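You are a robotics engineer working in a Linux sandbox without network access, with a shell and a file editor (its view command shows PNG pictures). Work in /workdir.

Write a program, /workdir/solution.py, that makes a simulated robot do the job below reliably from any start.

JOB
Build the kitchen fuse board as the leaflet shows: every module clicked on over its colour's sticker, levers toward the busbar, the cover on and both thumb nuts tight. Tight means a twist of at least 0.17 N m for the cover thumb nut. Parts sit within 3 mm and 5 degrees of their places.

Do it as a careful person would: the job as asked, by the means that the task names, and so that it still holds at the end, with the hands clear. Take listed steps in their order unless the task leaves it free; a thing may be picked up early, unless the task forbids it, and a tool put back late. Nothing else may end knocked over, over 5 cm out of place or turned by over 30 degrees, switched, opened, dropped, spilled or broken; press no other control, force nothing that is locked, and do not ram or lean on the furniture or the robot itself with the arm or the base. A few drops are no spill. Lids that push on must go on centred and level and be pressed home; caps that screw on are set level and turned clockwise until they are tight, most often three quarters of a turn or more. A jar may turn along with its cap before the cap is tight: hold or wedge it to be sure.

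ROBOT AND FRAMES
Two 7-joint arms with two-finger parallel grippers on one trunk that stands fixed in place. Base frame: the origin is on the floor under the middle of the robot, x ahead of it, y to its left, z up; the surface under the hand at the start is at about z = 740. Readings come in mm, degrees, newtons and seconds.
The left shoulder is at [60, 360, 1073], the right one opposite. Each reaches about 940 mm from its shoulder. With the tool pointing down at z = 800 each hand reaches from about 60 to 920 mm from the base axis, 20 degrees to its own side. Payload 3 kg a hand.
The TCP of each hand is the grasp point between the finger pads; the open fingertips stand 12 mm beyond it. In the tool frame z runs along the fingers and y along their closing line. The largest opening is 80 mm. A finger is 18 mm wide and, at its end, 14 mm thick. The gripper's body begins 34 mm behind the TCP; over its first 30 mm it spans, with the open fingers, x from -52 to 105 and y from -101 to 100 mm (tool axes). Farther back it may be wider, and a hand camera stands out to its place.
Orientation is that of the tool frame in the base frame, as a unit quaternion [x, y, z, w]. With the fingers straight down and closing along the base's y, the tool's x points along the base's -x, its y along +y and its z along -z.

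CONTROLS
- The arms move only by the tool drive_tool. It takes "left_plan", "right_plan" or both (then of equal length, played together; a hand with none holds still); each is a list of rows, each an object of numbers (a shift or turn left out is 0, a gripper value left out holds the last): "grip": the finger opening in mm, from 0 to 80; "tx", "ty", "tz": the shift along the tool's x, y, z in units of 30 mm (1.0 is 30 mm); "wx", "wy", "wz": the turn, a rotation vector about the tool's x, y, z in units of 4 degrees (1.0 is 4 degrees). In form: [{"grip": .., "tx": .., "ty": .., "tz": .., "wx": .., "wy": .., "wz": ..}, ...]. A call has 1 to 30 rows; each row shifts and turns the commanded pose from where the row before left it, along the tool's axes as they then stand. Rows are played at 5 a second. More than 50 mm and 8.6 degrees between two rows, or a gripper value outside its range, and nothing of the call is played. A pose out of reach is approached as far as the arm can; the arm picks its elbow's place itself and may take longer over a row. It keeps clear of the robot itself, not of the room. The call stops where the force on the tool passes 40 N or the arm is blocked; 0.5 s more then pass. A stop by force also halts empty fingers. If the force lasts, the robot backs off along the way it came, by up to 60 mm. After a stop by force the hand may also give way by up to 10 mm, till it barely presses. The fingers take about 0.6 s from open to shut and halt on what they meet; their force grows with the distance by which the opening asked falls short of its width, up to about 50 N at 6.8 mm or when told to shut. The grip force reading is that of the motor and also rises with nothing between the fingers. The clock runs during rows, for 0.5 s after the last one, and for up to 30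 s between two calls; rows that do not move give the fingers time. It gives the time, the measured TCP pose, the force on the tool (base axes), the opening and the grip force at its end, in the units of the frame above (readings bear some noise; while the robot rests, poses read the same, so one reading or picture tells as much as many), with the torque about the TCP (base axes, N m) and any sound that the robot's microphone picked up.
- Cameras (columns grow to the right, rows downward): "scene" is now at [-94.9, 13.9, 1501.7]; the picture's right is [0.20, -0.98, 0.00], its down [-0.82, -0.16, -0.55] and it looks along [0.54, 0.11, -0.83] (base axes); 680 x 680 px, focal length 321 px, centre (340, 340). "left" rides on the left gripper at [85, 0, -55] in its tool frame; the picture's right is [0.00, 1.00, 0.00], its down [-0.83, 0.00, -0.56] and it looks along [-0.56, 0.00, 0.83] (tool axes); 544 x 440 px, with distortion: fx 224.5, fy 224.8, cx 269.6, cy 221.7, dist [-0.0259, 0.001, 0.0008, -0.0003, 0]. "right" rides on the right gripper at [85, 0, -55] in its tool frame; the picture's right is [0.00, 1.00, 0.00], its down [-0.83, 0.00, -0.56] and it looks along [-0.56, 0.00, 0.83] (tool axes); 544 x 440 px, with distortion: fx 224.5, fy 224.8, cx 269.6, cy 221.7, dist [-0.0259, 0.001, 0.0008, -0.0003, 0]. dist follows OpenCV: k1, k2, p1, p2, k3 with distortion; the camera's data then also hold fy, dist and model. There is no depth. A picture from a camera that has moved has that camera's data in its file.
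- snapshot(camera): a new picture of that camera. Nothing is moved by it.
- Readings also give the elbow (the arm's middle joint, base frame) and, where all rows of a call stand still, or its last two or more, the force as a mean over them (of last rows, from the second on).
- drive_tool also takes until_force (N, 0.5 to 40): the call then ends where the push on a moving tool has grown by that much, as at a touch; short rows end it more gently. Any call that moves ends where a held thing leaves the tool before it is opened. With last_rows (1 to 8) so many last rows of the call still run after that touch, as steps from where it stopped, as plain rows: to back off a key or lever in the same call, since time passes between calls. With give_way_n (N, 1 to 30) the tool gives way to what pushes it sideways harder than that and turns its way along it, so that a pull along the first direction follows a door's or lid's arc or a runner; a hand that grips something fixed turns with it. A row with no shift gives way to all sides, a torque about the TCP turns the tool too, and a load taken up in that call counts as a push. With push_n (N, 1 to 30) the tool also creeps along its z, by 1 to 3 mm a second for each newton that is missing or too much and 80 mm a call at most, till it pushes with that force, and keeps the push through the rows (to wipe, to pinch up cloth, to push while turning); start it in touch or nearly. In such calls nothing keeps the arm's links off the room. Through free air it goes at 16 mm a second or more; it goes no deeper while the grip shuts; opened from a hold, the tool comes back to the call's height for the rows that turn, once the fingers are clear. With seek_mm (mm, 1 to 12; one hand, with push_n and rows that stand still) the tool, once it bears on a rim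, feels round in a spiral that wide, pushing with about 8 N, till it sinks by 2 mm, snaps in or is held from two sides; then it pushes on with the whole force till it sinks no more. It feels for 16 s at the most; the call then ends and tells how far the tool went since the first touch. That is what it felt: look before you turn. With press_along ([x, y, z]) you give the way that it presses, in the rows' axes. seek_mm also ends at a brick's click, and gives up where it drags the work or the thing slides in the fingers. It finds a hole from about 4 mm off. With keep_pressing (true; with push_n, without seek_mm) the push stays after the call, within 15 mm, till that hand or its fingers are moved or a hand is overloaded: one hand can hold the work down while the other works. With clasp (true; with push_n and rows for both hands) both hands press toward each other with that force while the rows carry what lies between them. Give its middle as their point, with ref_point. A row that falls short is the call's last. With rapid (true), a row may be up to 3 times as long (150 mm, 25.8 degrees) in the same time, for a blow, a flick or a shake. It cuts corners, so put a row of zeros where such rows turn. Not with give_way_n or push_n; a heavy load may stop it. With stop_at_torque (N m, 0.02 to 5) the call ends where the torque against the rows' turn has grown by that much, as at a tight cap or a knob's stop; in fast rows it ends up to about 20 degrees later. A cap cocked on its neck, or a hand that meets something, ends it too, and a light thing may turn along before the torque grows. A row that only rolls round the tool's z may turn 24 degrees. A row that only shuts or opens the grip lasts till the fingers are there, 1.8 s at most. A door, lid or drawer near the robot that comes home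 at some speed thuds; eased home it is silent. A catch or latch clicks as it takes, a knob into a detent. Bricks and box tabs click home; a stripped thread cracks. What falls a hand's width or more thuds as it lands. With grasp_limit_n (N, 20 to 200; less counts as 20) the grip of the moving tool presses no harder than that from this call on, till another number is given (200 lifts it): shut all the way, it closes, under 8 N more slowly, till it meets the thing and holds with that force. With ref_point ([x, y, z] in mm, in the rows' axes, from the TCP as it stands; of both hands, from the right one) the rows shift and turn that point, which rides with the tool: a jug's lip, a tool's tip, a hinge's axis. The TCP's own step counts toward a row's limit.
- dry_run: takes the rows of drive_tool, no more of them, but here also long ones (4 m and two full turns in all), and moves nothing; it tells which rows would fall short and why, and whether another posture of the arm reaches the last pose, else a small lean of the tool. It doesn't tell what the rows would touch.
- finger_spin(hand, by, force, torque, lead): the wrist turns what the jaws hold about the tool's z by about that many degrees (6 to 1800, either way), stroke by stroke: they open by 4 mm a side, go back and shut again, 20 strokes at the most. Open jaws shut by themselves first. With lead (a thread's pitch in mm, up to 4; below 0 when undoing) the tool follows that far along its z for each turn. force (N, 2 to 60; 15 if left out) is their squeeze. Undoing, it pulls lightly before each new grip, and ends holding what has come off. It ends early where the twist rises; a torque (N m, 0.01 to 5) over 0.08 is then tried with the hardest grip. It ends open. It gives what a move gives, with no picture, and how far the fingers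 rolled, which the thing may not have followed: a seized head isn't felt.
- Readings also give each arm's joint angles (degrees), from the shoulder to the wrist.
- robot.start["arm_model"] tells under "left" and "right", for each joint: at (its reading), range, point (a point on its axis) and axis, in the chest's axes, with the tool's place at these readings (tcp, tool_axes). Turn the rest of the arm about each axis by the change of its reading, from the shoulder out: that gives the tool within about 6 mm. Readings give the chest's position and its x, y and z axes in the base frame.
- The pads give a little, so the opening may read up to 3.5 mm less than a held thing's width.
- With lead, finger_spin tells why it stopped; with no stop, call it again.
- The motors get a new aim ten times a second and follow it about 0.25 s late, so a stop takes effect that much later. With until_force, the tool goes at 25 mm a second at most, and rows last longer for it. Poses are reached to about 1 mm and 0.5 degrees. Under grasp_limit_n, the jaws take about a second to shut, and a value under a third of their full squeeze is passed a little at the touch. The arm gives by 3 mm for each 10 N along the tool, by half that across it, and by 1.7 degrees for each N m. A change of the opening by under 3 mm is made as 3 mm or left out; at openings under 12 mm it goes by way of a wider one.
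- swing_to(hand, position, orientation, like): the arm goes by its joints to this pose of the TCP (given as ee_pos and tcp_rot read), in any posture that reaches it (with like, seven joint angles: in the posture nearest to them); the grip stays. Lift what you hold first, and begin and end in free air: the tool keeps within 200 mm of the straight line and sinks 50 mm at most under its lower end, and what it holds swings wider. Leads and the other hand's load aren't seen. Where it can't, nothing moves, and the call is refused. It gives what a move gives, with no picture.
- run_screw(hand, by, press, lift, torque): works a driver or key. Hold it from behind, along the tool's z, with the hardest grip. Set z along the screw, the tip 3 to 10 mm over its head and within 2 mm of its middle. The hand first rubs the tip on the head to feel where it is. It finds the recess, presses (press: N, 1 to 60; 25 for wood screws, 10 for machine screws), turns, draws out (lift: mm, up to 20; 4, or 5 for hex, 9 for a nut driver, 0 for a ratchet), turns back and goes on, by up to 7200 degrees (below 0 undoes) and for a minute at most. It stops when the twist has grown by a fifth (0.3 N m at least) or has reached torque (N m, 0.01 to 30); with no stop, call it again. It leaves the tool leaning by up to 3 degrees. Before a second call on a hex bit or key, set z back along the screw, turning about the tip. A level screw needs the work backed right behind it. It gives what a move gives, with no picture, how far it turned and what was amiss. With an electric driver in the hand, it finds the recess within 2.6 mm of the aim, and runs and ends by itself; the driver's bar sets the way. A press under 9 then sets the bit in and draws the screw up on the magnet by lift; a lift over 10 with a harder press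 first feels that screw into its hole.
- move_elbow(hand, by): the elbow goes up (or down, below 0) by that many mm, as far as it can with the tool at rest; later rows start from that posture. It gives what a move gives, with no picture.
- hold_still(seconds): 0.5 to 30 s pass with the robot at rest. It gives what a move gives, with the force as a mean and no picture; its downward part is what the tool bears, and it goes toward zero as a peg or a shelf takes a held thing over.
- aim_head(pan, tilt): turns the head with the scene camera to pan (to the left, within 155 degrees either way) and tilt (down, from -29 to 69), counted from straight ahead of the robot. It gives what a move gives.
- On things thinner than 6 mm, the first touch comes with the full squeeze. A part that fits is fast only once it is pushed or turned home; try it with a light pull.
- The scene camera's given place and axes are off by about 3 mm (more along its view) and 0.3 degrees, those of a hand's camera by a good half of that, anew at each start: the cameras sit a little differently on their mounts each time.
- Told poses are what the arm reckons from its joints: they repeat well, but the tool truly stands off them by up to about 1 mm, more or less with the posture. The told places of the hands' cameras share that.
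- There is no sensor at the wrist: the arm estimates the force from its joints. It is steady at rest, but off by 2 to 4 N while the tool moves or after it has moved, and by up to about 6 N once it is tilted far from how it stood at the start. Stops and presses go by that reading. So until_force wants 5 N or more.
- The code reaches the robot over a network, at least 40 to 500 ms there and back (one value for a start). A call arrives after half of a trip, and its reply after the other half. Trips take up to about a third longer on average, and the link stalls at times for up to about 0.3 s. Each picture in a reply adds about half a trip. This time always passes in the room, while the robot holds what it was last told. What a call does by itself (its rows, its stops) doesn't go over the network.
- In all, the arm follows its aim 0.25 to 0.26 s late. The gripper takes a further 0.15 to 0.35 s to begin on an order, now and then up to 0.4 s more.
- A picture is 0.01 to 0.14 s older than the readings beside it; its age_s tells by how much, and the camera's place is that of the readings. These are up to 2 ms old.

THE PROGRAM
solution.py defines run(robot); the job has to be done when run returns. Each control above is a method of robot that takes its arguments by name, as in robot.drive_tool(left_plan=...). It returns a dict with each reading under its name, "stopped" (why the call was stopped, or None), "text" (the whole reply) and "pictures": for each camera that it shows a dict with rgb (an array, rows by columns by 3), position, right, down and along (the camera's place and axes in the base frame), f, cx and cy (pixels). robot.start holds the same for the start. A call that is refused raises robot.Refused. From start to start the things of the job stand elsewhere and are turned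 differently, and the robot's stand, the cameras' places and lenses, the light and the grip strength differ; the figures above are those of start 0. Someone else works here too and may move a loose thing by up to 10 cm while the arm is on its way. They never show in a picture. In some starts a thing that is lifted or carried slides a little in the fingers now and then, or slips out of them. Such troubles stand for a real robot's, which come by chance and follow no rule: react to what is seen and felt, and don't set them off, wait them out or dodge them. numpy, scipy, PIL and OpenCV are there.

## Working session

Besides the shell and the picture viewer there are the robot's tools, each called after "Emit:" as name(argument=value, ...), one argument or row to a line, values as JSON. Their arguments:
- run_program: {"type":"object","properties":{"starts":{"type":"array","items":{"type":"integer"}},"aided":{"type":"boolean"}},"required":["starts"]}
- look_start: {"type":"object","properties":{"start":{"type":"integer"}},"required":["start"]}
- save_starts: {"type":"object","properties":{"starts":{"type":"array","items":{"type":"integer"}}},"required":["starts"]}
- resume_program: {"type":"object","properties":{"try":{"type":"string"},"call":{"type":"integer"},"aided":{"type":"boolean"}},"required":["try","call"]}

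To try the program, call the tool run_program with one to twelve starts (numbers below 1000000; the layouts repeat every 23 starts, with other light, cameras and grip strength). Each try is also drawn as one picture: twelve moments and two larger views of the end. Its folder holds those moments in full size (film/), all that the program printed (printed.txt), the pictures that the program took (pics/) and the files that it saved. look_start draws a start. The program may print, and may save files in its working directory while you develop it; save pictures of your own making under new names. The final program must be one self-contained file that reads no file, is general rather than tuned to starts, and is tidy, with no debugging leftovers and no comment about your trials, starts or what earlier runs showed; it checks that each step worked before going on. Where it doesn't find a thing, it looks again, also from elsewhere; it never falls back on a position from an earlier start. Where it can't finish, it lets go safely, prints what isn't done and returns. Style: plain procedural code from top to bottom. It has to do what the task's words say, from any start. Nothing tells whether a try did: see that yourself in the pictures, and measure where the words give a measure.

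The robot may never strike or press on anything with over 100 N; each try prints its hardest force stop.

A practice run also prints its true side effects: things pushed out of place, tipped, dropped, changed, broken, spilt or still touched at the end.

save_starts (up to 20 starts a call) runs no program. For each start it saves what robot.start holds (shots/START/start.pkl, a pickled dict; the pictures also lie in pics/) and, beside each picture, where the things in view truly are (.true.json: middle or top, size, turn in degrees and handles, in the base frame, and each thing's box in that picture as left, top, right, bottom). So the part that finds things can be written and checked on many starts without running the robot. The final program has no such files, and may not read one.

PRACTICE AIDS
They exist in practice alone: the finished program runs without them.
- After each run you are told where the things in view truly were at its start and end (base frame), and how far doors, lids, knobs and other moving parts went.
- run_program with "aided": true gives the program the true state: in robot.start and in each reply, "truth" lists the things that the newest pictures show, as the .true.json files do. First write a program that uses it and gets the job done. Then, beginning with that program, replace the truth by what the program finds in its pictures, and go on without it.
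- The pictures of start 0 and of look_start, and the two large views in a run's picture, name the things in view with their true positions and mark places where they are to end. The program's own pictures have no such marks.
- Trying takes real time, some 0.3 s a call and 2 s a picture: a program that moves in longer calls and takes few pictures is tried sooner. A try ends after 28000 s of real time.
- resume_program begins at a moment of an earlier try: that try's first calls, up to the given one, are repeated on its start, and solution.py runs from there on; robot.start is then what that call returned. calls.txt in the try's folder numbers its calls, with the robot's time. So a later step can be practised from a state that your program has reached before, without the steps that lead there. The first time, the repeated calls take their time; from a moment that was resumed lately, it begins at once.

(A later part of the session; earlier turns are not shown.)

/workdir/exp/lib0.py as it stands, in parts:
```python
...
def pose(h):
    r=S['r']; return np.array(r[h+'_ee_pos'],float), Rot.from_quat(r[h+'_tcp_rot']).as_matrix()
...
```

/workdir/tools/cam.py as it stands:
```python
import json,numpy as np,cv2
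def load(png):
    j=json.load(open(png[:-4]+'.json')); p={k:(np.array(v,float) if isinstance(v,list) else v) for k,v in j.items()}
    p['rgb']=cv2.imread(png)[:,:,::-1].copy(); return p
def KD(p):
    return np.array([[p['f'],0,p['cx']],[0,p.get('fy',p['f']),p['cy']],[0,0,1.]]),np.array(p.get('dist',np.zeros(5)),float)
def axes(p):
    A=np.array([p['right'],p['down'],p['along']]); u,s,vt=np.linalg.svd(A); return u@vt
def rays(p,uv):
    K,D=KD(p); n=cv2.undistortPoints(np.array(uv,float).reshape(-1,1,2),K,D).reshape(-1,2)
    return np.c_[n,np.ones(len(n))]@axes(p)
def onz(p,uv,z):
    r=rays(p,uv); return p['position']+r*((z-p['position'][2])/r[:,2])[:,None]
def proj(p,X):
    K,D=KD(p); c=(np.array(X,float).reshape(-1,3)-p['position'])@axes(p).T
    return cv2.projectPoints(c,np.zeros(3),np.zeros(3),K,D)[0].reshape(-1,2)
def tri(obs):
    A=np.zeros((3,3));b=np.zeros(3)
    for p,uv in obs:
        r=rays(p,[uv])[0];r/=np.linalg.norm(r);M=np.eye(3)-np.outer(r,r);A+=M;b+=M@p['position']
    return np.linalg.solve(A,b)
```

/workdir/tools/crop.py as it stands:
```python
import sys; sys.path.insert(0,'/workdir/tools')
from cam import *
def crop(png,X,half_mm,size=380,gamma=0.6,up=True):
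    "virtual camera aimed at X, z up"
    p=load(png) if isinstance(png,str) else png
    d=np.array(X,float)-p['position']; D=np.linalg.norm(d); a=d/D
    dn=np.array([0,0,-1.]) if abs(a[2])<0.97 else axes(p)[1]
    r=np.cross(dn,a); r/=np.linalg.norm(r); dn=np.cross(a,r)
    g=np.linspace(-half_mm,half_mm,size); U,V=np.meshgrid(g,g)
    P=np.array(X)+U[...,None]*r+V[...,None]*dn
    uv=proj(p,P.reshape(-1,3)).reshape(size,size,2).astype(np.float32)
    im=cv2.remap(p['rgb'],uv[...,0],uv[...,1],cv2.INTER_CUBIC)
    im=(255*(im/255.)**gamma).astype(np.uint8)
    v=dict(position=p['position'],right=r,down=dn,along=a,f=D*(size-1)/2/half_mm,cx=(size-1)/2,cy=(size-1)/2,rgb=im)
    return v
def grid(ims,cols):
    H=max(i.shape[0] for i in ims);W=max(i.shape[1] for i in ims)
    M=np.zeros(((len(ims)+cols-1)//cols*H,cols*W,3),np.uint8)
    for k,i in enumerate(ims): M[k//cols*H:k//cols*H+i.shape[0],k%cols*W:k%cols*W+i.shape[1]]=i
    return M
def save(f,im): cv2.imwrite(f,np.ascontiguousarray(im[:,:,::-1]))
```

Emit:
run_program(
  starts=[0],
)

```text
start 0: the program ran to its end; ended at 87 s after 68 calls; force stops 0; side effects: none; picture: runs/005_start0/film.png
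truly, at the start (base frame, mm): fuse board case middle [552.0, 125.0, 776.0], turned 177.0 degrees; cable entry grommet middle [640.0, 247.0, 751.0], turned 120.0 degrees; cable entry grommet middle [599.0, 337.0, 751.0], turned 61.0 degrees; cable entry grommet middle [307.0, 60.0, 751.0], turned 79.0 degrees; yellow busbar middle [338.0, 178.0, 753.0], turned -97.0 degrees; fuse board cover middle [571.0, -58.0, 754.0], turned -180.0 degrees; red isolator middle [354.0, -53.0, 758.0], turned -171.0 degrees; yellow safety trip middle [245.0, -46.0, 758.0], turned -46.0 degrees; black hob breaker middle [794.0, -4.0, 777.0], turned 169.0 degrees; purple oven breaker middle [788.0, 150.0, 777.0], turned 166.0 degrees; blue worktop breaker middle [355.0, 51.0, 777.0], turned 169.0 degrees; orange washer breaker middle [731.0, 272.0, 777.0], turned 168.0 degrees; pink fridge breaker middle [851.0, -17.0, 777.0], turned 161.0 degrees; green lighting breaker middle [715.0, 126.0, 777.0], turned -180.0 degrees; blanking module middle [874.0, 372.0, 749.0], turned 116.0 degrees; rail end stop middle [849.0, 270.0, 759.0], turned -165.0 degrees
truly, at the end (base frame, mm): fuse board case middle [552.0, 125.0, 776.0], turned 177.0 degrees; cable entry grommet middle [640.0, 247.0, 751.0], turned 120.0 degrees; cable entry grommet middle [599.0, 337.0, 751.0], turned 61.0 degrees; cable entry grommet middle [307.0, 60.0, 751.0], turned 79.0 degrees; yellow busbar middle [338.0, 178.0, 753.0], turned -97.0 degrees; fuse board cover middle [571.0, -58.0, 754.0], turned -180.0 degrees; red isolator middle [354.0, -53.0, 758.0], turned -171.0 degrees; yellow safety trip middle [245.0, -46.0, 758.0], turned -46.0 degrees; black hob breaker middle [794.0, -4.0, 777.0], turned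 169.0 degrees; purple oven breaker middle [788.0, 150.0, 777.0], turned 166.0 degrees; blue worktop breaker middle [355.0, 51.0, 777.0], turned 169.0 degrees; orange washer breaker middle [731.0, 272.0, 777.0], turned 168.0 degrees; pink fridge breaker middle [851.0, -17.0, 777.0], turned 161.0 degrees; green lighting breaker middle [715.0, 126.0, 777.0], turned -180.0 degrees; blanking module middle [874.0, 372.0, 749.0], turned 116.0 degrees; rail end stop middle [849.0, 270.0, 759.0], turned -165.0 degrees
78.8, -14.0, 26.6, -5.9, 79.2, -75.6] t 41.1 pics []
move left [811.9 270.  835. ] err [1.6 0.1 0.1] 0.5 F [0.2, -0.4, -0.8] q [26.7, 50.1, -22.4, 89.5, 28.9, 25.6, -9.1] t 44.7 pics []
move left [877.1 270.  835. ] err [-30.3   0.   -0.5] 21.0 F [-0.7, 0.0, -1.9] q [12.3, 77.7, -20.9, 28.0, 21.1, 80.1, 2.3] t 46.5 pics []
move left [845.8 252.1 835. ] err [ 0.2 -0.8 -0.6] 0.4 F [-1.6, 1.4, -1.4] q [28.0, 72.4, -39.5, 47.9, 29.3, 68.2, 81.9] t 49.5 pics []
move left [796.  251.3 900. ] err [-0.5  0.6  0.7] 0.6 F [0.9, 0.1, -0.2] q [22.1, 47.4, -19.6, 75.1, 17.2, 60.1, -45.5] t 53.4 pics []
move left [874.  366.1 800. ] err [ -9.3 -11.2  10.3] 4.5 F [0.3, -0.6, -0.1] q [0.5, 77.9, -6.6, 30.6, 16.1, 72.1, -91.6] t 55.4 pics []
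move left [874.  343.8 800. ] err [-9.3  8.1  7.9] 21.8 F [-1.1, -0.1, -1.2] q [2.0, 78.8, -5.8, 29.0, 7.7, 72.3, -88.0] t 56.6 pics []
move left [871.3 372.  800. ] err [ 0.2  0.7 -0.3] 0.4 F [-0.6, 0.9, 0.6] q [11.3, 62.3, -16.8, 70.1, 26.3, 30.5, -14.5] t 59.7 pics []
move left [906.1 372.  800. ] err [-25.9   1.1  -1.3] 29.8 F [-0.3, 0.3, -0.4] q [0.7, 80.7, -5.4, 28.2, 5.8, 66.5, -2.3] t 61.2 pics []
move left [875.  377.8 800. ] err [-0.8 -2.1  0.6] 10.8 F [-0.2, 0.7, -0.4] q [5.7, 81.3, -17.3, 27.7, 8.7, 69.0, 69.6] t 63.9 pics []
move left [824.2 375.7 900. ] err [-0.1 -0.1  0.3] 0.3 F [-0.6, 0.2, -0.7] q [-7.2, 51.0, 9.4, 66.5, -8.3, 62.9, -42.7] t 67.7 pics []
move left [500.  -43.6 840. ] err [ 0.4 -0.1  2.6] 0.4 F [-0.4, 0.2, 0.0] q [12.3, 29.8, 28.4, 121.6, -12.4, 26.2, -42.2] t 70.7 pics []
move left [468.4 -58.  840. ] err [-0.2 -0.2  0. ] 0.2 F [-0.2, 0.7, 0.0] q [72.0, 26.8, -25.3, 128.6, -16.8, 14.2, 66.3] t 73.8 pics []
move left [528.8 -58.  840. ] err [ 0.1 -1.2 -0.1] 0.4 F [-0.6, -0.1, -0.7] q [36.3, 42.4, 1.6, 88.9, 14.8, 70.0, 29.7] t 75.8 pics []
move left [478.9 -59.2 900. ] err [ 0.   1.  -0.6] 0.1 F [-0.6, -0.3, -1.0] q [40.3, 20.6, 4.8, 118.0, -2.7, 41.5, 1.8] t 77.9 pics []
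move left [640.  -43.6 840. ] err [ 0.7 -0.4  0.6] 0.3 F [-0.7, 0.4, 0.1] q [20.4, 43.1, 15.2, 93.6, -3.0, 39.3, -56.7] t 79.7 pics []
move left [608.4 -58.  840. ] err [-0.4  1.3 -0.1] 0.6 F [-0.6, 0.6, -0.1] q [62.3, 40.2, -24.8, 107.2, 5.4, 20.4, 40.5] t 82.8 pics []
move left [668.8 -58.  840. ] err [-3.7 -0.1 -0.1] 2.9 F [-0.1, -0.6, -1.1] q [33.6, 73.3, -6.7, 32.5, 17.4, 93.8, 28.7] t 85.0 pics []
move left [615.1 -58.1 900. ] err [-0.9 -0.5 -0.6] 0.1 F [-0.8, 0.2, -0.7] q [43.5, 36.6, -7.7, 91.8, 5.7, 52.0, -11.4] t 87.4 pics []
```

```bash
cd /workdir; ls runs
```

```text
003_start0
004_start0
005_start0
```

```bash
cd /workdir; python3 - <<'E'
import sys; sys.path.insert(0,'/workdir/tools')
from crop import *
ims=[]
log=json.load(open('runs/005_start0/hand.json'))
for j in (0,1,2,4,5,6):
    p,R,g=log[str(j)]; p=np.array(p);R=np.array(R)
    v=crop(f'runs/005_start0/h{j}.png',p+[0,0,60],130,size=600,gamma=.7); im=v['rgb'].copy()
    a=v['right']
    for u in range(-120,121,20):
        for w in range(-20,181,20):
            X=p+u*np.array([np.sign(a[0]),0,0])+[0,0,w]; q=proj(v,X)[0]; cv2.circle(im,tuple(int(t) for t in q),3 if u==0 and w==0 else 1,(255,0,0),-1)
    ims.append(im); print(g)
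save('view/a.png',grid(ims,3))
ims=[]
for nm,t,h,g in (('stop',[849,270,759],40,.5),('blank',[874,372,749],65,.6)):
    for j in range(5): ims.append(crop(f'runs/005_start0/{nm}{j}.png',t,h,gamma=g)['rgb'])
save('view/b.png',grid(ims,5))
E
```

```text
80.0
80.0
10.5
10.5
10.5
40.5
```

View /workdir/view/a.png

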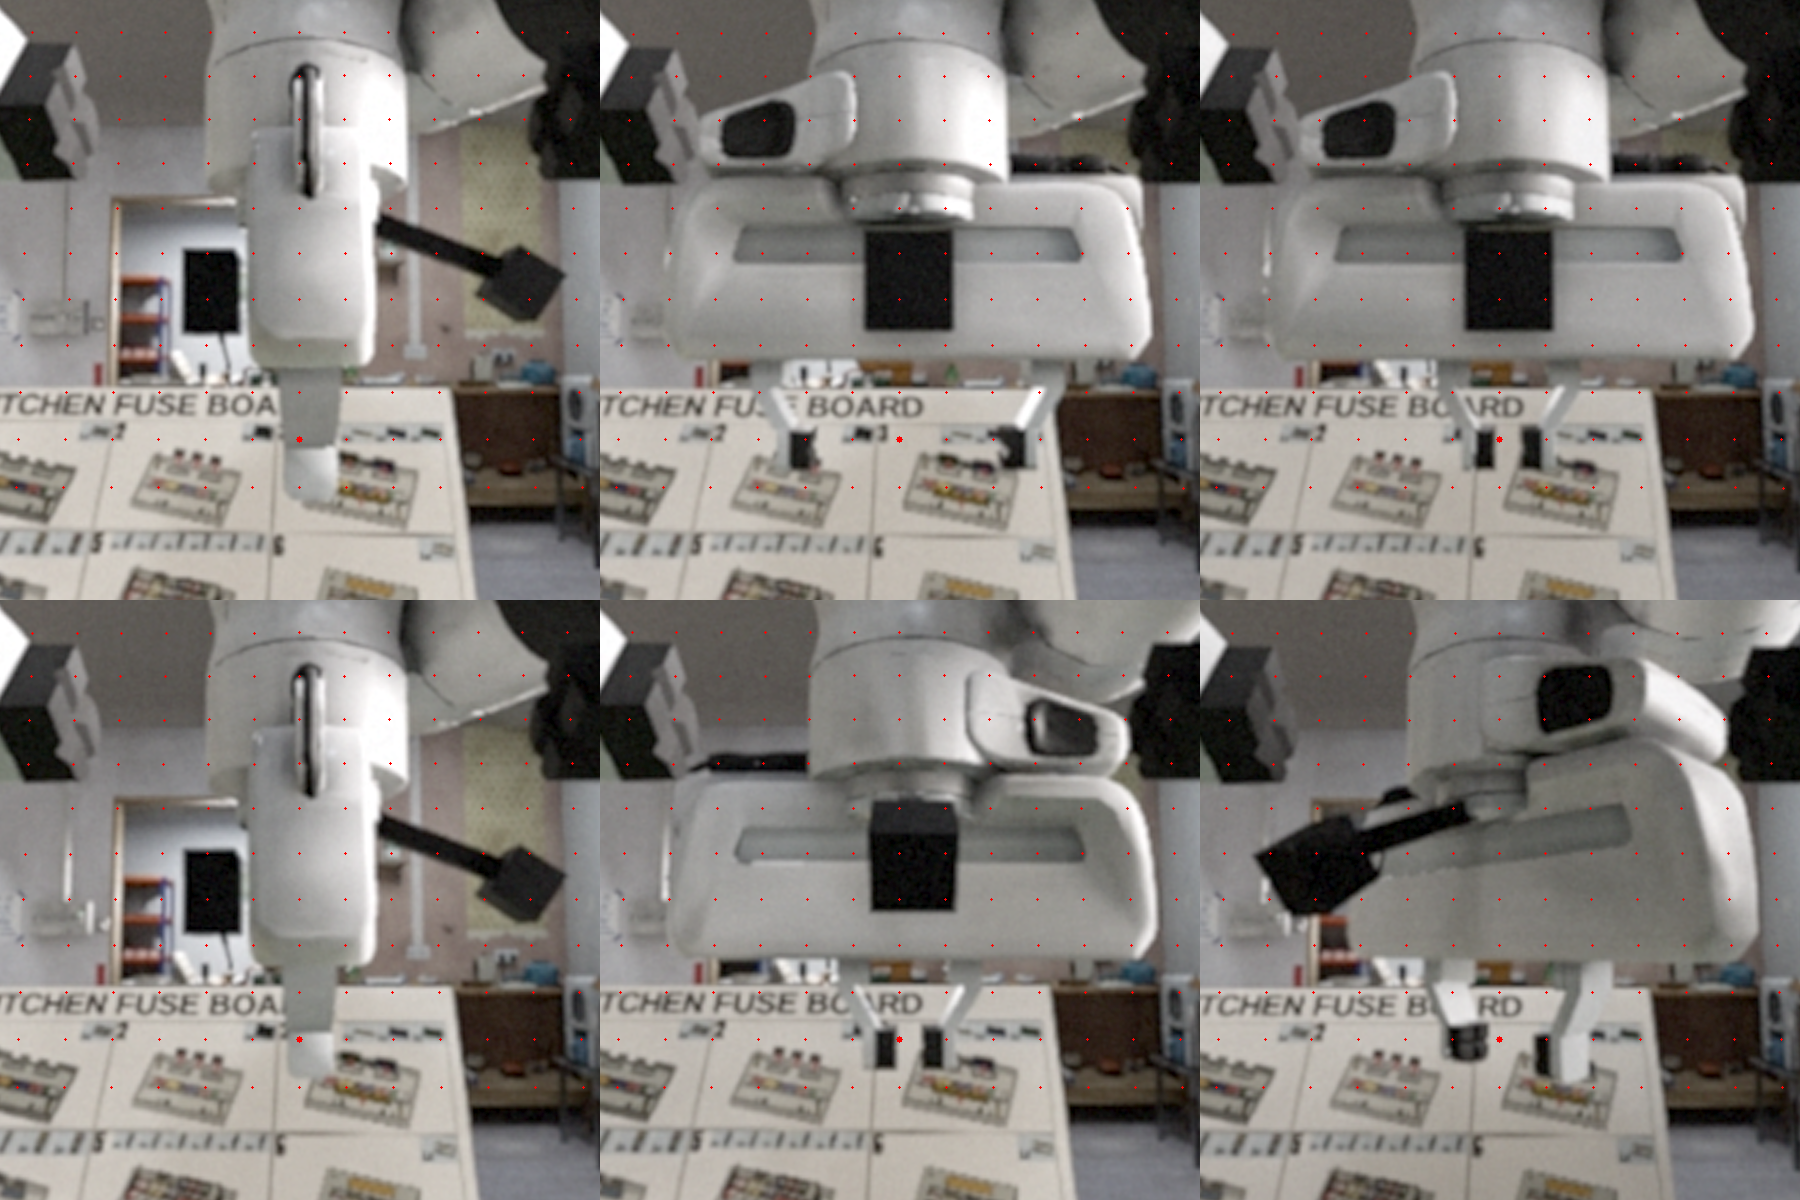

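View /workdir/view/b.png

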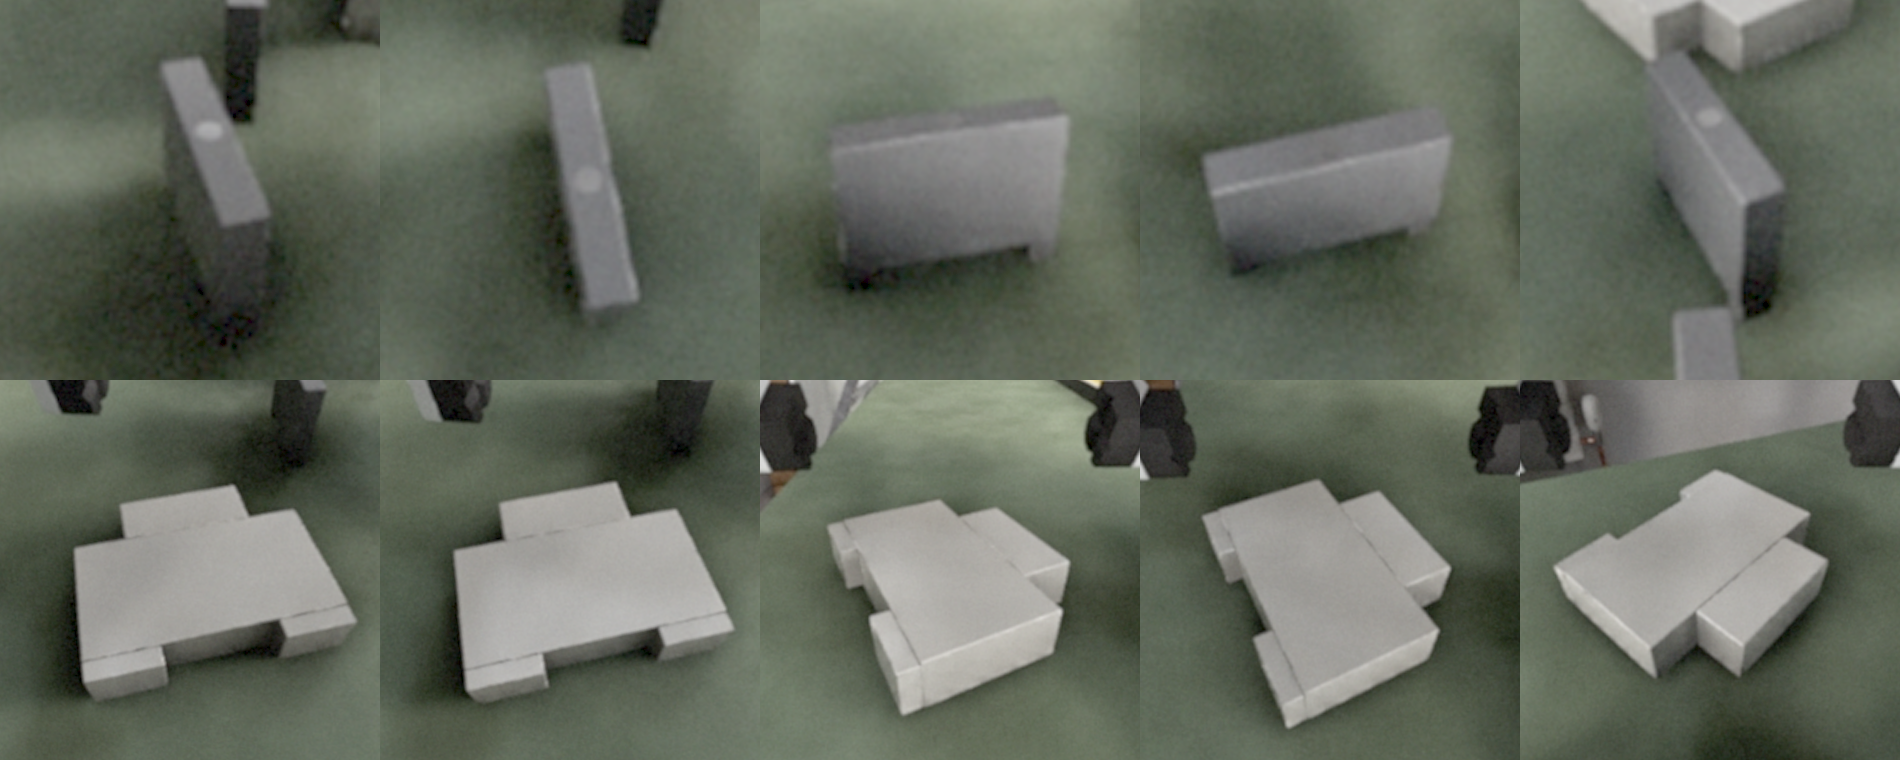

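```bash
cd /workdir; python3 - <<'E'
import sys; sys.path.insert(0,'/workdir/tools')
from crop import *
ims=[]
for j in (0,6,4):
    a=cv2.imread(f'runs/005_start0/f{j}.png')[265:400,110:435,::-1]
    ims.append(cv2.resize((255*(a/255.)**.5).astype(np.uint8),None,fx=3,fy=3,interpolation=cv2.INTER_CUBIC))
log=json.load(open('runs/005_start0/hand.json'))
p,R,g=log['2']; v=crop('runs/005_start0/h2.png',np.array(p)+[4,0,10],40,size=405,gamma=.5)
p,R,g=log['6']; v2=crop('runs/005_start0/h6.png',np.array(p)+[4,0,10],40,size=405,gamma=.5)
ims.append(np.hstack([v['rgb'],v2['rgb']]))
save('view/a.png',grid(ims,2))
E
```

```text
(no output)
```

View /workdir/view/a.png

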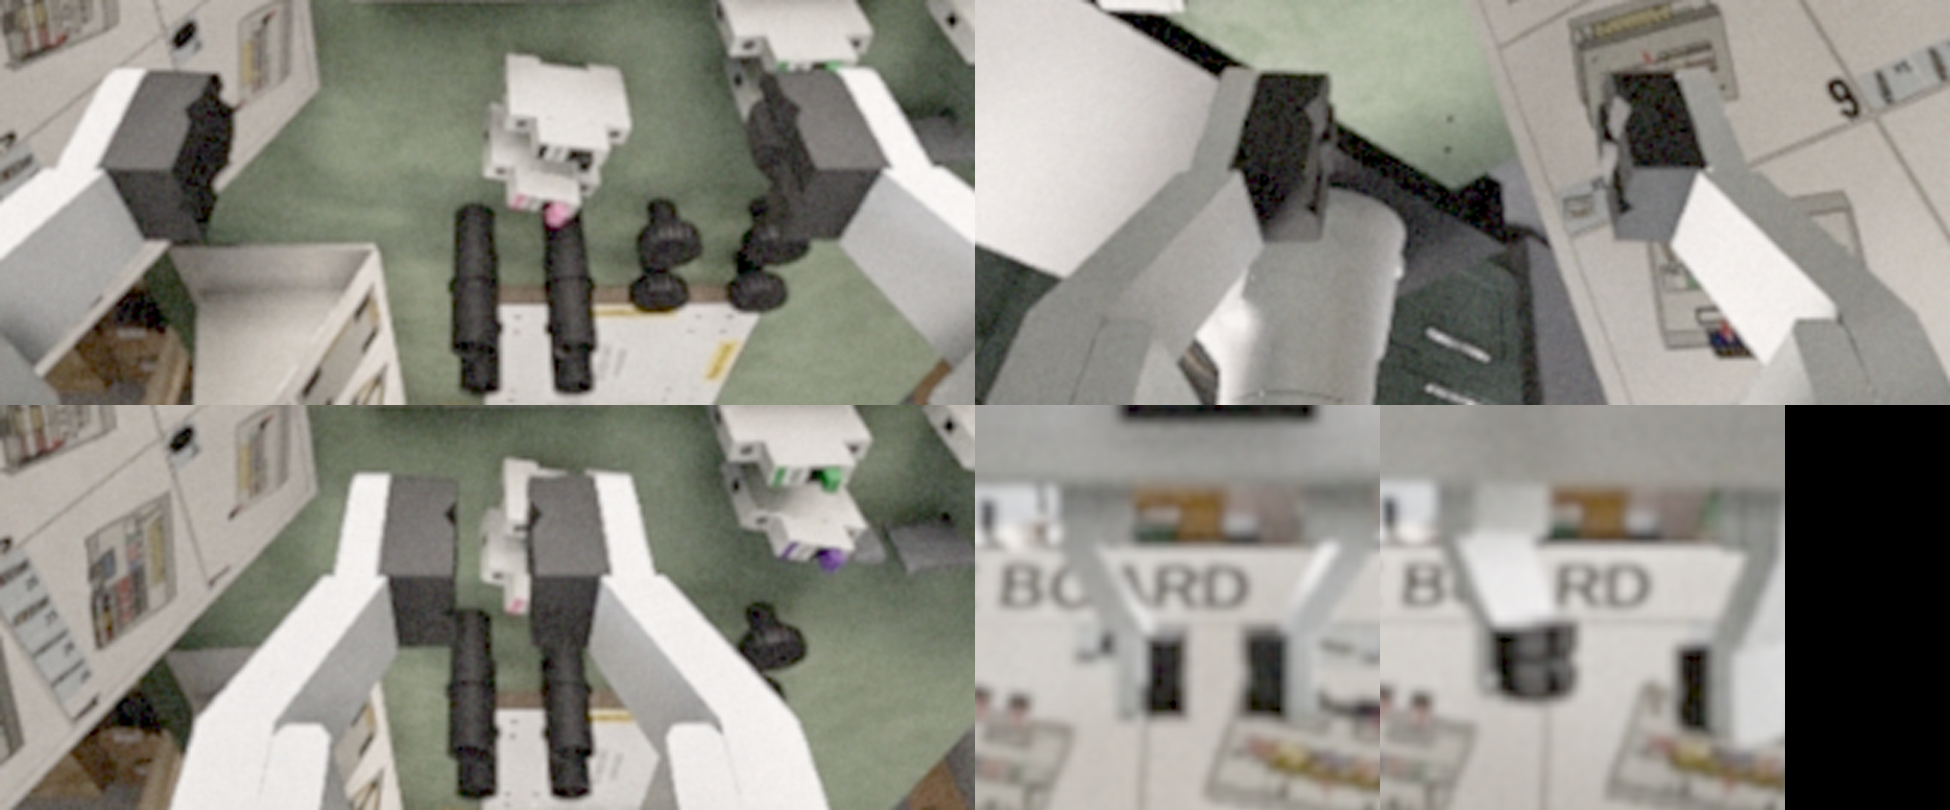

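```bash
cd /workdir; cat >> tools/crop.py <<'E'
def Rz(a):
    c,s=np.cos(np.radians(a)),np.sin(np.radians(a)); return np.array([[c,-s,0],[s,c,0],[0,0,1]])
def ortho(p,o,yaw,z,x0,x1,y0,y1,s):
    U,V=np.meshgrid(np.arange(x0,x1,1/s),np.arange(y1,y0,-1/s))
    P=np.stack([U,V,0*U],-1)@Rz(yaw).T+[o[0],o[1],z]
    uv=proj(p,P.reshape(-1,3)).reshape(*U.shape,2).astype(np.float32)
    return cv2.remap(p['rgb'],uv[...,0],uv[...,1],cv2.INTER_CUBIC)
E
python3 - <<'E'
import sys; sys.path.insert(0,'/workdir/tools')
from crop import *
L=lambda n:load(f'runs/004_start0/{n}.png')
a,b,c,d=L('c01'),L('c04'),L('c08'),L('c09')
A=lambda u,v:(a,(u/1.8,v/1.8)); B=lambda u,v:(b,((u-979)/1.8,v/1.8)); C=lambda u,v:(c,(u/1.8,(v-792)/1.8)); D=lambda u,v:(d,((u-979)/1.8,(v-792)/1.8))
def show(n,*o):
    X=tri(o); print(n,((X-[552,125,740])@Rz(177)).round(1))
show('rim++',A(806,221),B(1893,247),C(399,866),D(1188,863))
show('rim-+',A(192,187),B(1050,198),C(367,1476))
show('red-+',A(272,352),B(1236,366),C(522,1396),D(1332,1396))
show('green+-',A(666,419),B(1645,424),C(588,1007),D(1397,1003))
show('stud+',A(822,604),C(808,851),D(1541,838))
show('stud-',A(156,197),B(1034,345))
show('hex+',A(782,578),C(772,887),D(1531,880))
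show('earth-+',A(333,243),B(1272,233),C(414,1337))
show('neut+-',A(659,298),B(1676,304),C(468,1013),D(1283,1011))
ims=[]
for n,z in (('c01',743),('c01',750),('c01',770),('c14',770)):
    im=ortho(L(n),(552,125),177,z,-135,135,-90,90,3.5); im=(255*(im/255)**.7).astype(np.uint8)
    for x in range(-130,131,10):
        for y in range(-80,81,10): cv2.circle(im,(int((x+135)*3.5),int((90-y)*3.5)),2 if x%50==0 and y%50==0 else 0,(255,0,0),-1)
    ims.append(im)
save('view/a.png',grid(ims,2))
E
```

```text
rim++ [122.5  76.8  30. ]
rim-+ [-120.9   77.3   30.9]
red-+ [-94.8  15.1  12. ]
green+- [77.6 -5.5 12.1]
stud+ [103.7 -56.8  69.5]
stud- [-101.7   53.4   71.4]
hex+ [103.5 -56.3  53.5]
earth-+ [-71.9  65.    8.8]
neut+- [74.5 47.5  7. ]
```

View /workdir/view/a.png

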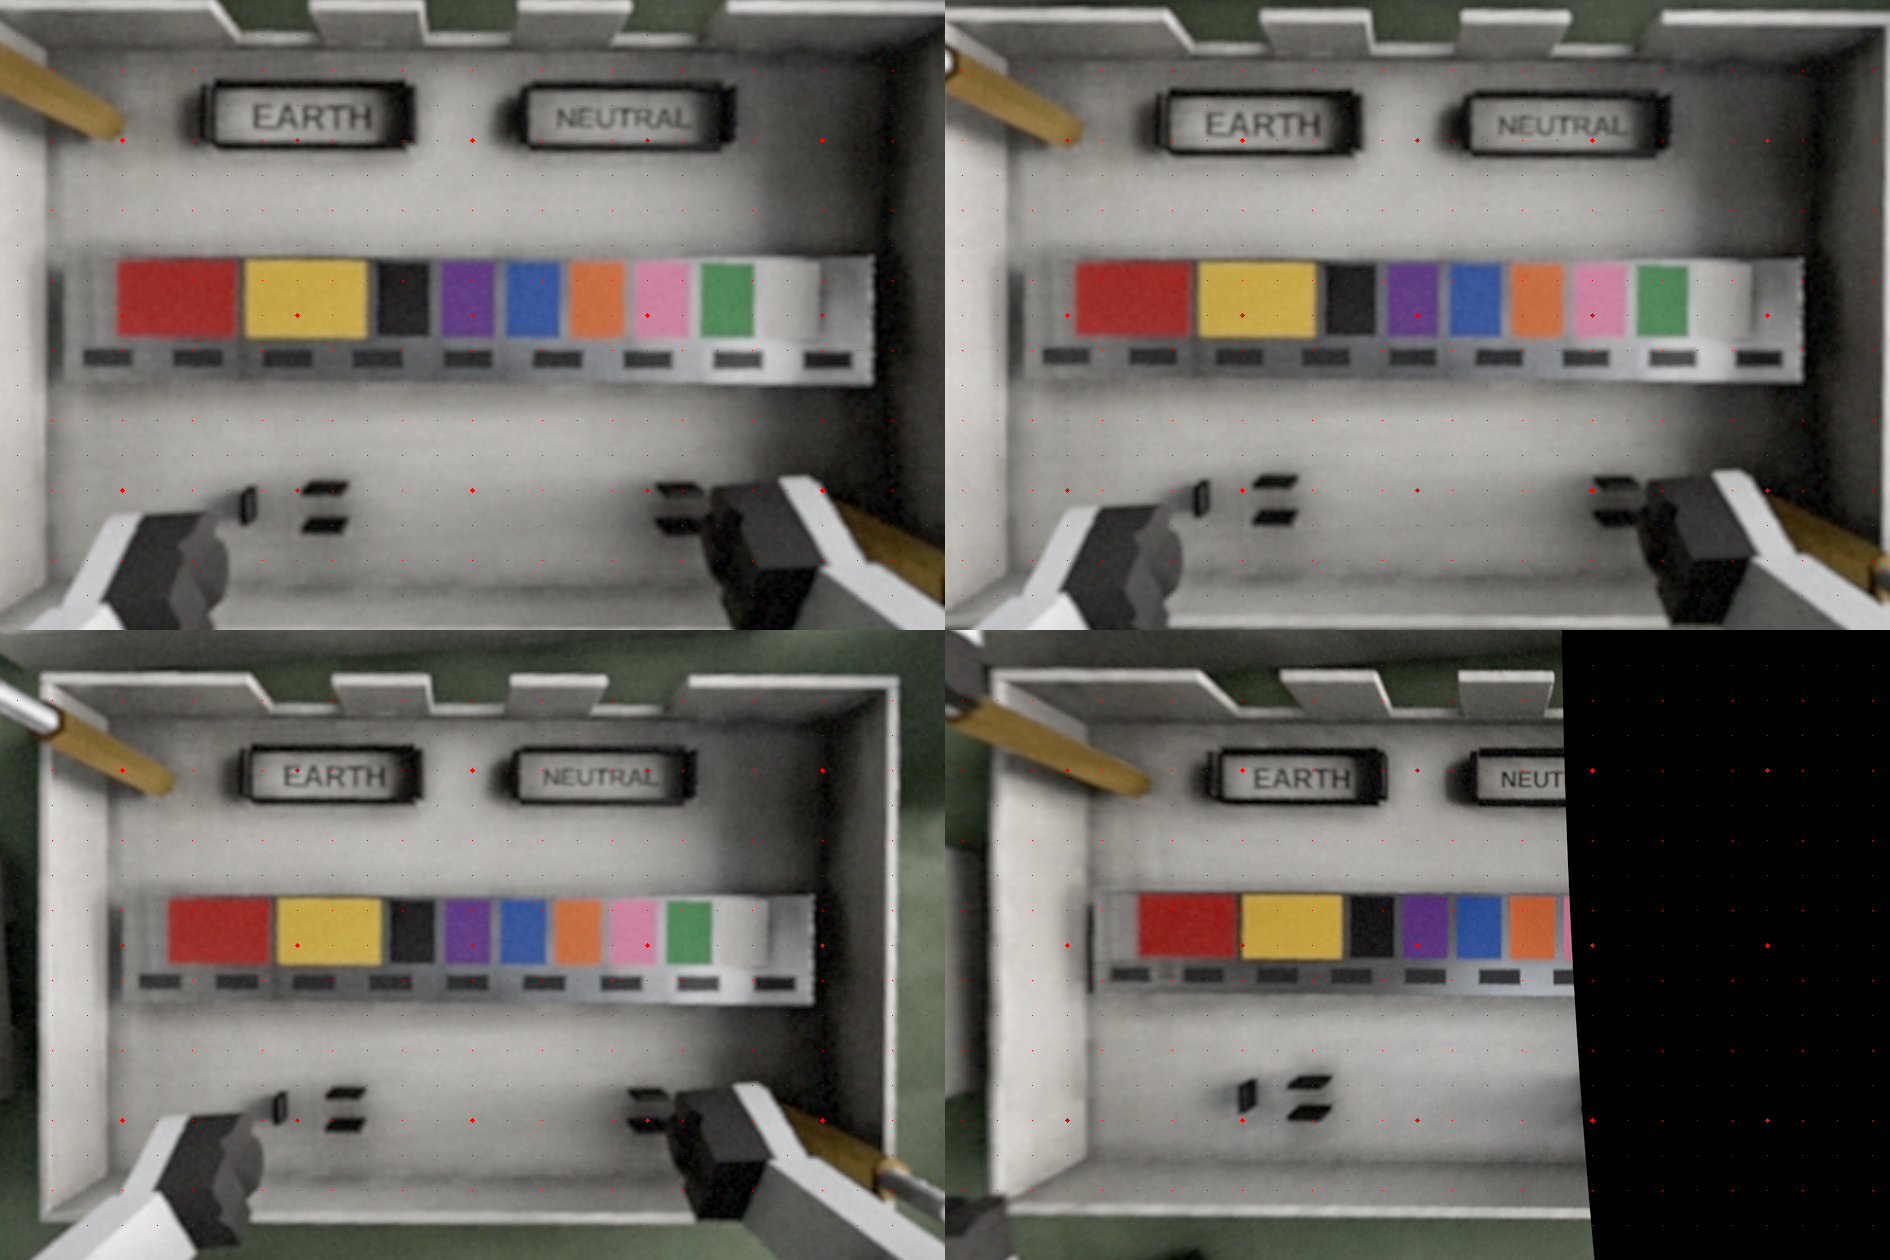

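```bash
cd /workdir; cat > tools/fit.py <<'E'
import sys; sys.path.insert(0,'/workdir/tools')
from crop import *
from scipy.spatial.transform import Rotation as Rot
np.set_printoptions(precision=2, suppress=True, linewidth=200)
CAMR=np.array([[0,1,0],[-.8290,0,-.5592],[-.5592,0,.8290]])  # rows: right, down, along in tool axes
def rv(w): return Rot.from_rotvec(w,degrees=True).as_matrix()
def B(x0,x1,y0,y1,z0,z1,c='w'): return (min(x0,x1),min(y0,y1),min(z0,z1),max(x0,x1),max(y0,y1),max(z0,z1),c)
def arr(bx): return np.array([b[:6] for b in bx],float).reshape(-1,2,3)
def samples(bx,sp=2.0):
    A=arr(bx); cols=np.array([b[6] for b in bx]+['']); out=[]
    solid=(A[:,1]-A[:,0]).min(1)>0.05
    for i,(lo,hi) in enumerate(A):
        for a in range(3):
            L=hi[a]-lo[a]
            if L<1.5: continue
            n=max(1,int((L-1)/sp)); b,c=(a+1)%3,(a+2)%3
            for sb in (0,1):
                for sc in (0,1):
                    if (sb and hi[b]-lo[b]<.05) or (sc and hi[c]-lo[c]<.05): continue
                    for t in (np.arange(n)+.5)/n:
                        f=np.zeros(3); f[a]=(0.5+t*(L-1))/L; f[b]=sb; f[c]=sc; out.append((i,a,*f))
    S=np.array(out); idx=S[:,0].astype(int); ax=S[:,1].astype(int); P=A[idx,0]+S[:,2:]*(A[idx,1]-A[idx,0])
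    E=np.eye(3); q=[]
    for sb,sc in ((1,1),(1,-1),(-1,-1),(-1,1)):
        Q=P+.12*(sb*E[(ax+1)%3]+sc*E[(ax+2)%3]); ins=((Q[:,None]>A[:,0])&(Q[:,None]<A[:,1])).all(2)&solid
        q.append(np.where(ins.any(1),ins.argmax(1),-1))
    q=np.array(q).T; n=(q>=0).sum(1); cq=cols[q]
    two=np.array([len(set(r))>2 for r in cq])
    keep=(n==1)|(n==3)|((n==2)&two)|~solid[idx]
    return idx[keep],ax[keep],S[keep,2:]
def points(bx,s):
    A=arr(bx); return A[s[0],0]+s[2]*(A[s[0],1]-A[s[0],0])
def hidden(P,c,A,m=-.1):
    A=A[(A[:,1]-A[:,0]).min(1)>.05]
    d=(c-P)[:,None]; d=np.where(abs(d)<1e-9,1e-9,d)
    t0=(A[:,0]-m-P[:,None])/d; t1=(A[:,1]+m-P[:,None])/d
    lo=np.minimum(t0,t1).max(2); hi=np.maximum(t0,t1).min(2)
    return ((hi>np.maximum(lo,0))&(lo<1)).any(1)
def fingers(g):
    return arr([B(-10,10,s*(g/2),s*(g/2+14),-6,12) for s in (1,-1)]+[B(-11,11,s*(g/2+7),s*(g/2+27),-40,-5) for s in (1,-1)]+[B(-20,20,-102,102,-100,-36)])
def prj(p,C):
    x=C[:,0]/C[:,2]; y=C[:,1]/C[:,2]; k1,k2,p1,p2,k3=p.get('dist',np.zeros(5)); r=x*x+y*y; s=1+r*(k1+r*(k2+r*k3))
    return np.c_[p['f']*(x*s+2*p1*x*y+p2*(r+2*x*x))+p['cx']-.5,p.get('fy',p['f'])*(y*s+p1*(r+2*y*y)+2*p2*x*y)+p['cy']-.5]
def peaks(p,uv,nrm,R):
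    if 'fl' not in p: p['fl']=cv2.GaussianBlur(p['rgb'].astype(np.float32),(0,0),.6)
    s=np.arange(-R-1,R+1.01,.5); tg=nrm[:,::-1]*[1,-1]; pr=0
    for t in (-1,0,1):
        G=(uv[:,None]+s[None,:,None]*nrm[:,None]+t*tg[:,None]).astype(np.float32)
        pr=pr+cv2.remap(p['fl'],G[...,0],G[...,1],cv2.INTER_CUBIC,borderMode=cv2.BORDER_REPLICATE)/3
    g=np.linalg.norm(pr[:,2:]-pr[:,:-2],axis=2); s=s[1:-1]
    a,b,c=g[:,:-2],g[:,1:-1],g[:,2:]; ok=(b>a)&(b>=c)&(b>3)
    pos=s[1:-1]+.25*(a-c)/np.minimum(a-2*b+c,-1e-6)
    return np.where(ok,pos,99),np.where(ok,b/(b+15),0)
def bundle(model,dims,pose,pics,cal=None,fitcal=False,viewsig=.4,sched=(3,2,1.5,1,.7,.5,.5,.4),grip=80,free=None,posesig=(5,5,1,.2,.2,3),verbose=True,dimsig=3,sp=2.0,occl=True):
    names=[k for k in dims if free is None or k in free]; nd=len(names); nv=len(pics)
    x=np.zeros(nd+12+6*nv); cal=np.zeros(6) if cal is None else np.array(cal)
    sig=np.r_[np.full(nd,dimsig),posesig,np.array([2,2,2,.3,.3,.3])*(1 if fitcal else 1e-4),np.tile(np.array([1,1,1,.1,.1,.1])*viewsig,nv)]
    def D(x): return {**dims,**{k:dims[k]+x[i] for i,k in enumerate(names)}}
    def T(x): return pose[0]+x[nd:nd+3],rv(x[nd+3:nd+6])@pose[1]
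    def C(x,v):
        p=pics[v]; A=p.setdefault('A',axes(p)); Rt=A.T@CAMR; c=cal+x[nd+6:nd+12]; e=x[nd+12+6*v:nd+18+6*v]
        return p['position']+Rt@c[:3]+e[:3],(rv(e[3:])@Rt@rv(c[3:])@Rt.T@A.T).T,Rt
    def px(x,v,P):
        t,R=T(x); c,A,_=C(x,v); return prj(pics[v],(P@R.T+t-c)@A.T)
    for sg in sched:
        bx=model(D(x)); s=samples(bx,sp); P=points(bx,s); H=np.diag(1/sig**2); g=-x/sig**2; res=[]; keep=[]
        dP=[(points(model(D(x+.01*np.eye(len(x))[i])),s)-P) for i in range(nd)]
        for v,p in enumerate(pics):
            t,R=T(x); c,A,Rt=C(x,v); W=P@R.T+t; uv=px(x,v,P); gr=grip[v] if hasattr(grip,'__len__') else grip
            ok=(((W-c)@A[2])>20)&(uv>5).all(1)&(uv<[538,380]).all(1)&~hidden(P,(c-t)@R,arr(bx))
            if occl: ok&=~hidden((W-c)@Rt+[85,0,-55],np.array([85,0,-55.]),fingers(gr),2)
            tg=px(x,v,P+np.eye(3)[s[1]]*.1)-uv; ln=np.linalg.norm(tg,axis=1); ok&=ln>.04
            if ok.sum()<5: keep.append(np.zeros((0,2))); continue
            n=(tg/np.maximum(ln,1e-9)[:,None])[ok][:,::-1]*[1,-1]; uv=uv[ok]
            pos,st=peaks(p,uv,n,int(2.5*sg+1)); w=st*np.exp(-.5*(pos/sg)**2); ws=w.sum(1); d=(w*pos).sum(1)/(ws+1e-9); wt=ws/(ws+.1)*st.max(1)
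            J=np.zeros((len(uv),len(x)))
            for i in range(nd): J[:,i]=((px(x,v,P[ok]+dP[i][ok])-uv)*n).sum(1)/.01
            for i in list(range(nd,nd+12))+list(range(nd+12+6*v,nd+18+6*v)): J[:,i]=((px(x+.01*np.eye(len(x))[i],v,P[ok])-uv)*n).sum(1)/.01
            wt=wt/max(sg,.7)**2/3; H+=J.T@(J*wt[:,None]); g+=J.T@(wt*d); res.append((wt*d*d).sum()/wt.sum()); keep.append(uv)
        x=x+np.linalg.solve(H,g)
    sd=np.sqrt(np.diag(np.linalg.inv(H)))
    if verbose:
        print('rms',np.sqrt(np.mean(res)).round(2),'pose',T(x)[0],Rot.from_matrix(T(x)[1]).as_euler('xyz',degrees=True),'cal',cal+x[nd+6:nd+12])
        print(' '.join('%s=%.2f(%.2f)'%(k,dims[k]+x[i],sd[i]) for i,k in enumerate(names)))
    return dict(dims=D(x),pose=T(x),cal=cal+x[nd+6:nd+12],uv=keep,views=x[nd+12:].reshape(-1,6))
def overlay(p,uv,size=600,gamma=.6):
    lo=uv.min(0)-8; hi=uv.max(0)+8; s=size/(hi-lo).max()
    M=np.array([[s,0,-s*lo[0]],[0,s,-s*lo[1]]]); im=cv2.warpAffine((255*(p['rgb']/255)**gamma).astype(np.uint8),M,tuple(((hi-lo)*s).astype(int)),flags=cv2.INTER_CUBIC)
    for q in (uv-lo)*s: cv2.circle(im,(int(q[0]*16),int(q[1]*16)),12,(255,0,0),-1,cv2.LINE_AA,4)
    return im
E
cat > tools/mcase.py <<'E'
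from fit import *
def case(d):
    g=type('o',(),d); b=[B(-g.L,g.L,-g.W,g.W,0,g.fl)]
    b+=[B(s*g.L,s*(g.L-g.t),-g.W,g.W,0,g.H) for s in (1,-1)]+[B(-g.L,g.L,-g.W,-g.W+g.t,0,g.H),B(-g.L,g.L,g.W,g.W-g.t,0,g.nz)]
    xs=[-g.L,g.n1-g.nw,g.n1+g.nw,g.n2-g.nw,g.n2+g.nw,g.n3-g.nw,g.n3+g.nw,g.L]
    b+=[B(xs[i],xs[i+1],g.W,g.W-g.t,0,g.H) for i in (0,2,4,6)]
    b+=[B(g.rx0,g.rx1,g.ry0,g.ry1,g.rz-1,g.rz,'s')]
    for i,(a,n) in enumerate(((0,2),(2,2),(4,1),(5,1),(6,1),(7,1),(8,1),(9,1),(10,1))):
        b.append(B(g.s0+a*g.sp+g.sg,g.s0+(a+n)*g.sp-g.sg,g.sy0,g.sy1,g.rz+.01,g.rz+.02,'c%d'%i))
    for i in range(9): b.append(B(g.h0+i*g.hp-g.hw,g.h0+i*g.hp+g.hw,g.hy0,g.hy1,g.rz+.01,g.rz+.02,'k'))
    for cx in (g.e1,g.e2):
        for s in (1,-1):
            b.append(B(cx-g.ell,cx+g.ell,g.ey+s*g.ew,g.ey+s*(g.ew+g.et),g.fl,g.ez,'k'))
            b.append(B(cx+s*g.el,cx+s*(g.el+g.et),g.ey-g.eww,g.ey+g.eww,g.fl,g.ez,'k'))
    for s in (1,-1):
        for u in (1,-1): b.append(B(g.bx+s*g.bc-g.bl,g.bx+s*g.bc+g.bl,g.by+u*g.bw,g.by+u*(g.bw+g.et),g.fl,g.bz,'k'))
        b.append(B(g.bx+s*g.be,g.bx+s*(g.be+g.et),g.by-g.bww,g.by+g.bww,g.fl,g.bz2,'k'))
    return b
dims=dict(L=125,W=80,fl=3,t=3,H=28,nz=8,n1=-51,n2=0,n3=51,nw=12,rx0=-112,rx1=112,ry0=-17.5,ry1=17.5,rz=10.5,s0=-99,sp=18,sg=1.5,sy0=-5.5,sy1=15.5,h0=-100,hp=25,hw=6.5,hy0=-14,hy1=-10,
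 e1=-44,e2=44,ey=56,ell=26,el=26.5,ew=7.5,eww=7,et=2,ez=11,bx=7,bc=47,bl=5,by=-52.5,bw=3.5,bz=12,bz2=12,be=70.5,bww=4)
if __name__=='__main__':
    pics=[load('runs/004_start0/c%02d.png'%i) for i in range(27)]
    r=bundle(case,dims,(np.array([552,125,740.]),Rz(177)),pics,fitcal=True,free=['H','rz','nz','n1','n3'],sched=(4,3,2,1.5,1,1))
    r=bundle(case,r['dims'],r['pose'],pics,cal=r['cal'],fitcal=True,free=[k for k in dims if k not in('L',)],sched=(2,1.5,1.5,1,1,.7,.7,.7,.5,.5),posesig=(5,5,.01,.2,.2,3))
    print(r['views'].std(0))
    import pickle; pickle.dump(r,open('view/case.pkl','wb'))
    save('view/a.png',grid([overlay(pics[i],r['uv'][i],950) for i in (1,4,8,18)],2))
E
time python3 tools/mcase.py
```

```text
rms 0.73 pose [551.11 126.39 742.05] [ -0.25   0.01 176.65] cal [ 1.3   1.43 -1.72 -0.18 -0.06  0.09]
H=27.02(0.05) nz=6.40(0.11) n1=-52.07(0.10) n3=51.79(0.09) rz=8.79(0.06)
rms 0.37 pose [550.93 127.01 742.05] [ -0.03  -0.08 176.72] cal [ 2.44  1.61 -3.26 -0.16 -0.13  0.03]
W=79.93(0.02) fl=1.19(0.16) t=3.10(0.02) H=28.56(0.16) nz=8.48(0.17) n1=-51.96(0.07) n2=0.01(0.07) n3=51.87(0.07) nw=12.08(0.04) rx0=-112.16(0.07) rx1=112.19(0.07) ry0=-17.52(0.02) ry1=17.43(0.02) rz=10.10(0.15) s0=-99.10(0.06) sp=17.99(0.01) sg=1.51(0.02) sy0=-5.05(0.03) sy1=17.18(0.04) h0=-100.11(0.11) hp=24.99(0.02) hw=6.83(0.06) hy0=-13.48(0.04) hy1=-8.64(0.04) e1=-44.28(0.05) e2=45.65(0.05) ey=57.81(0.02) ell=28.55(0.08) el=28.89(0.04) ew=8.54(0.02) eww=8.30(0.07) et=0.21(0.03) ez=8.79(0.16) bx=9.36(0.05) bc=49.64(0.05) bl=6.14(0.04) by=-53.00(0.03) bw=5.09(0.03) bz=14.99(0.19) bz2=10.93(0.22) be=71.73(0.07) bww=5.17(0.07)
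[0.27 0.22 0.21 0.01 0.02 0.02]
real	0m18.717s
user	0m35.925s
sys	0m0.382s
```

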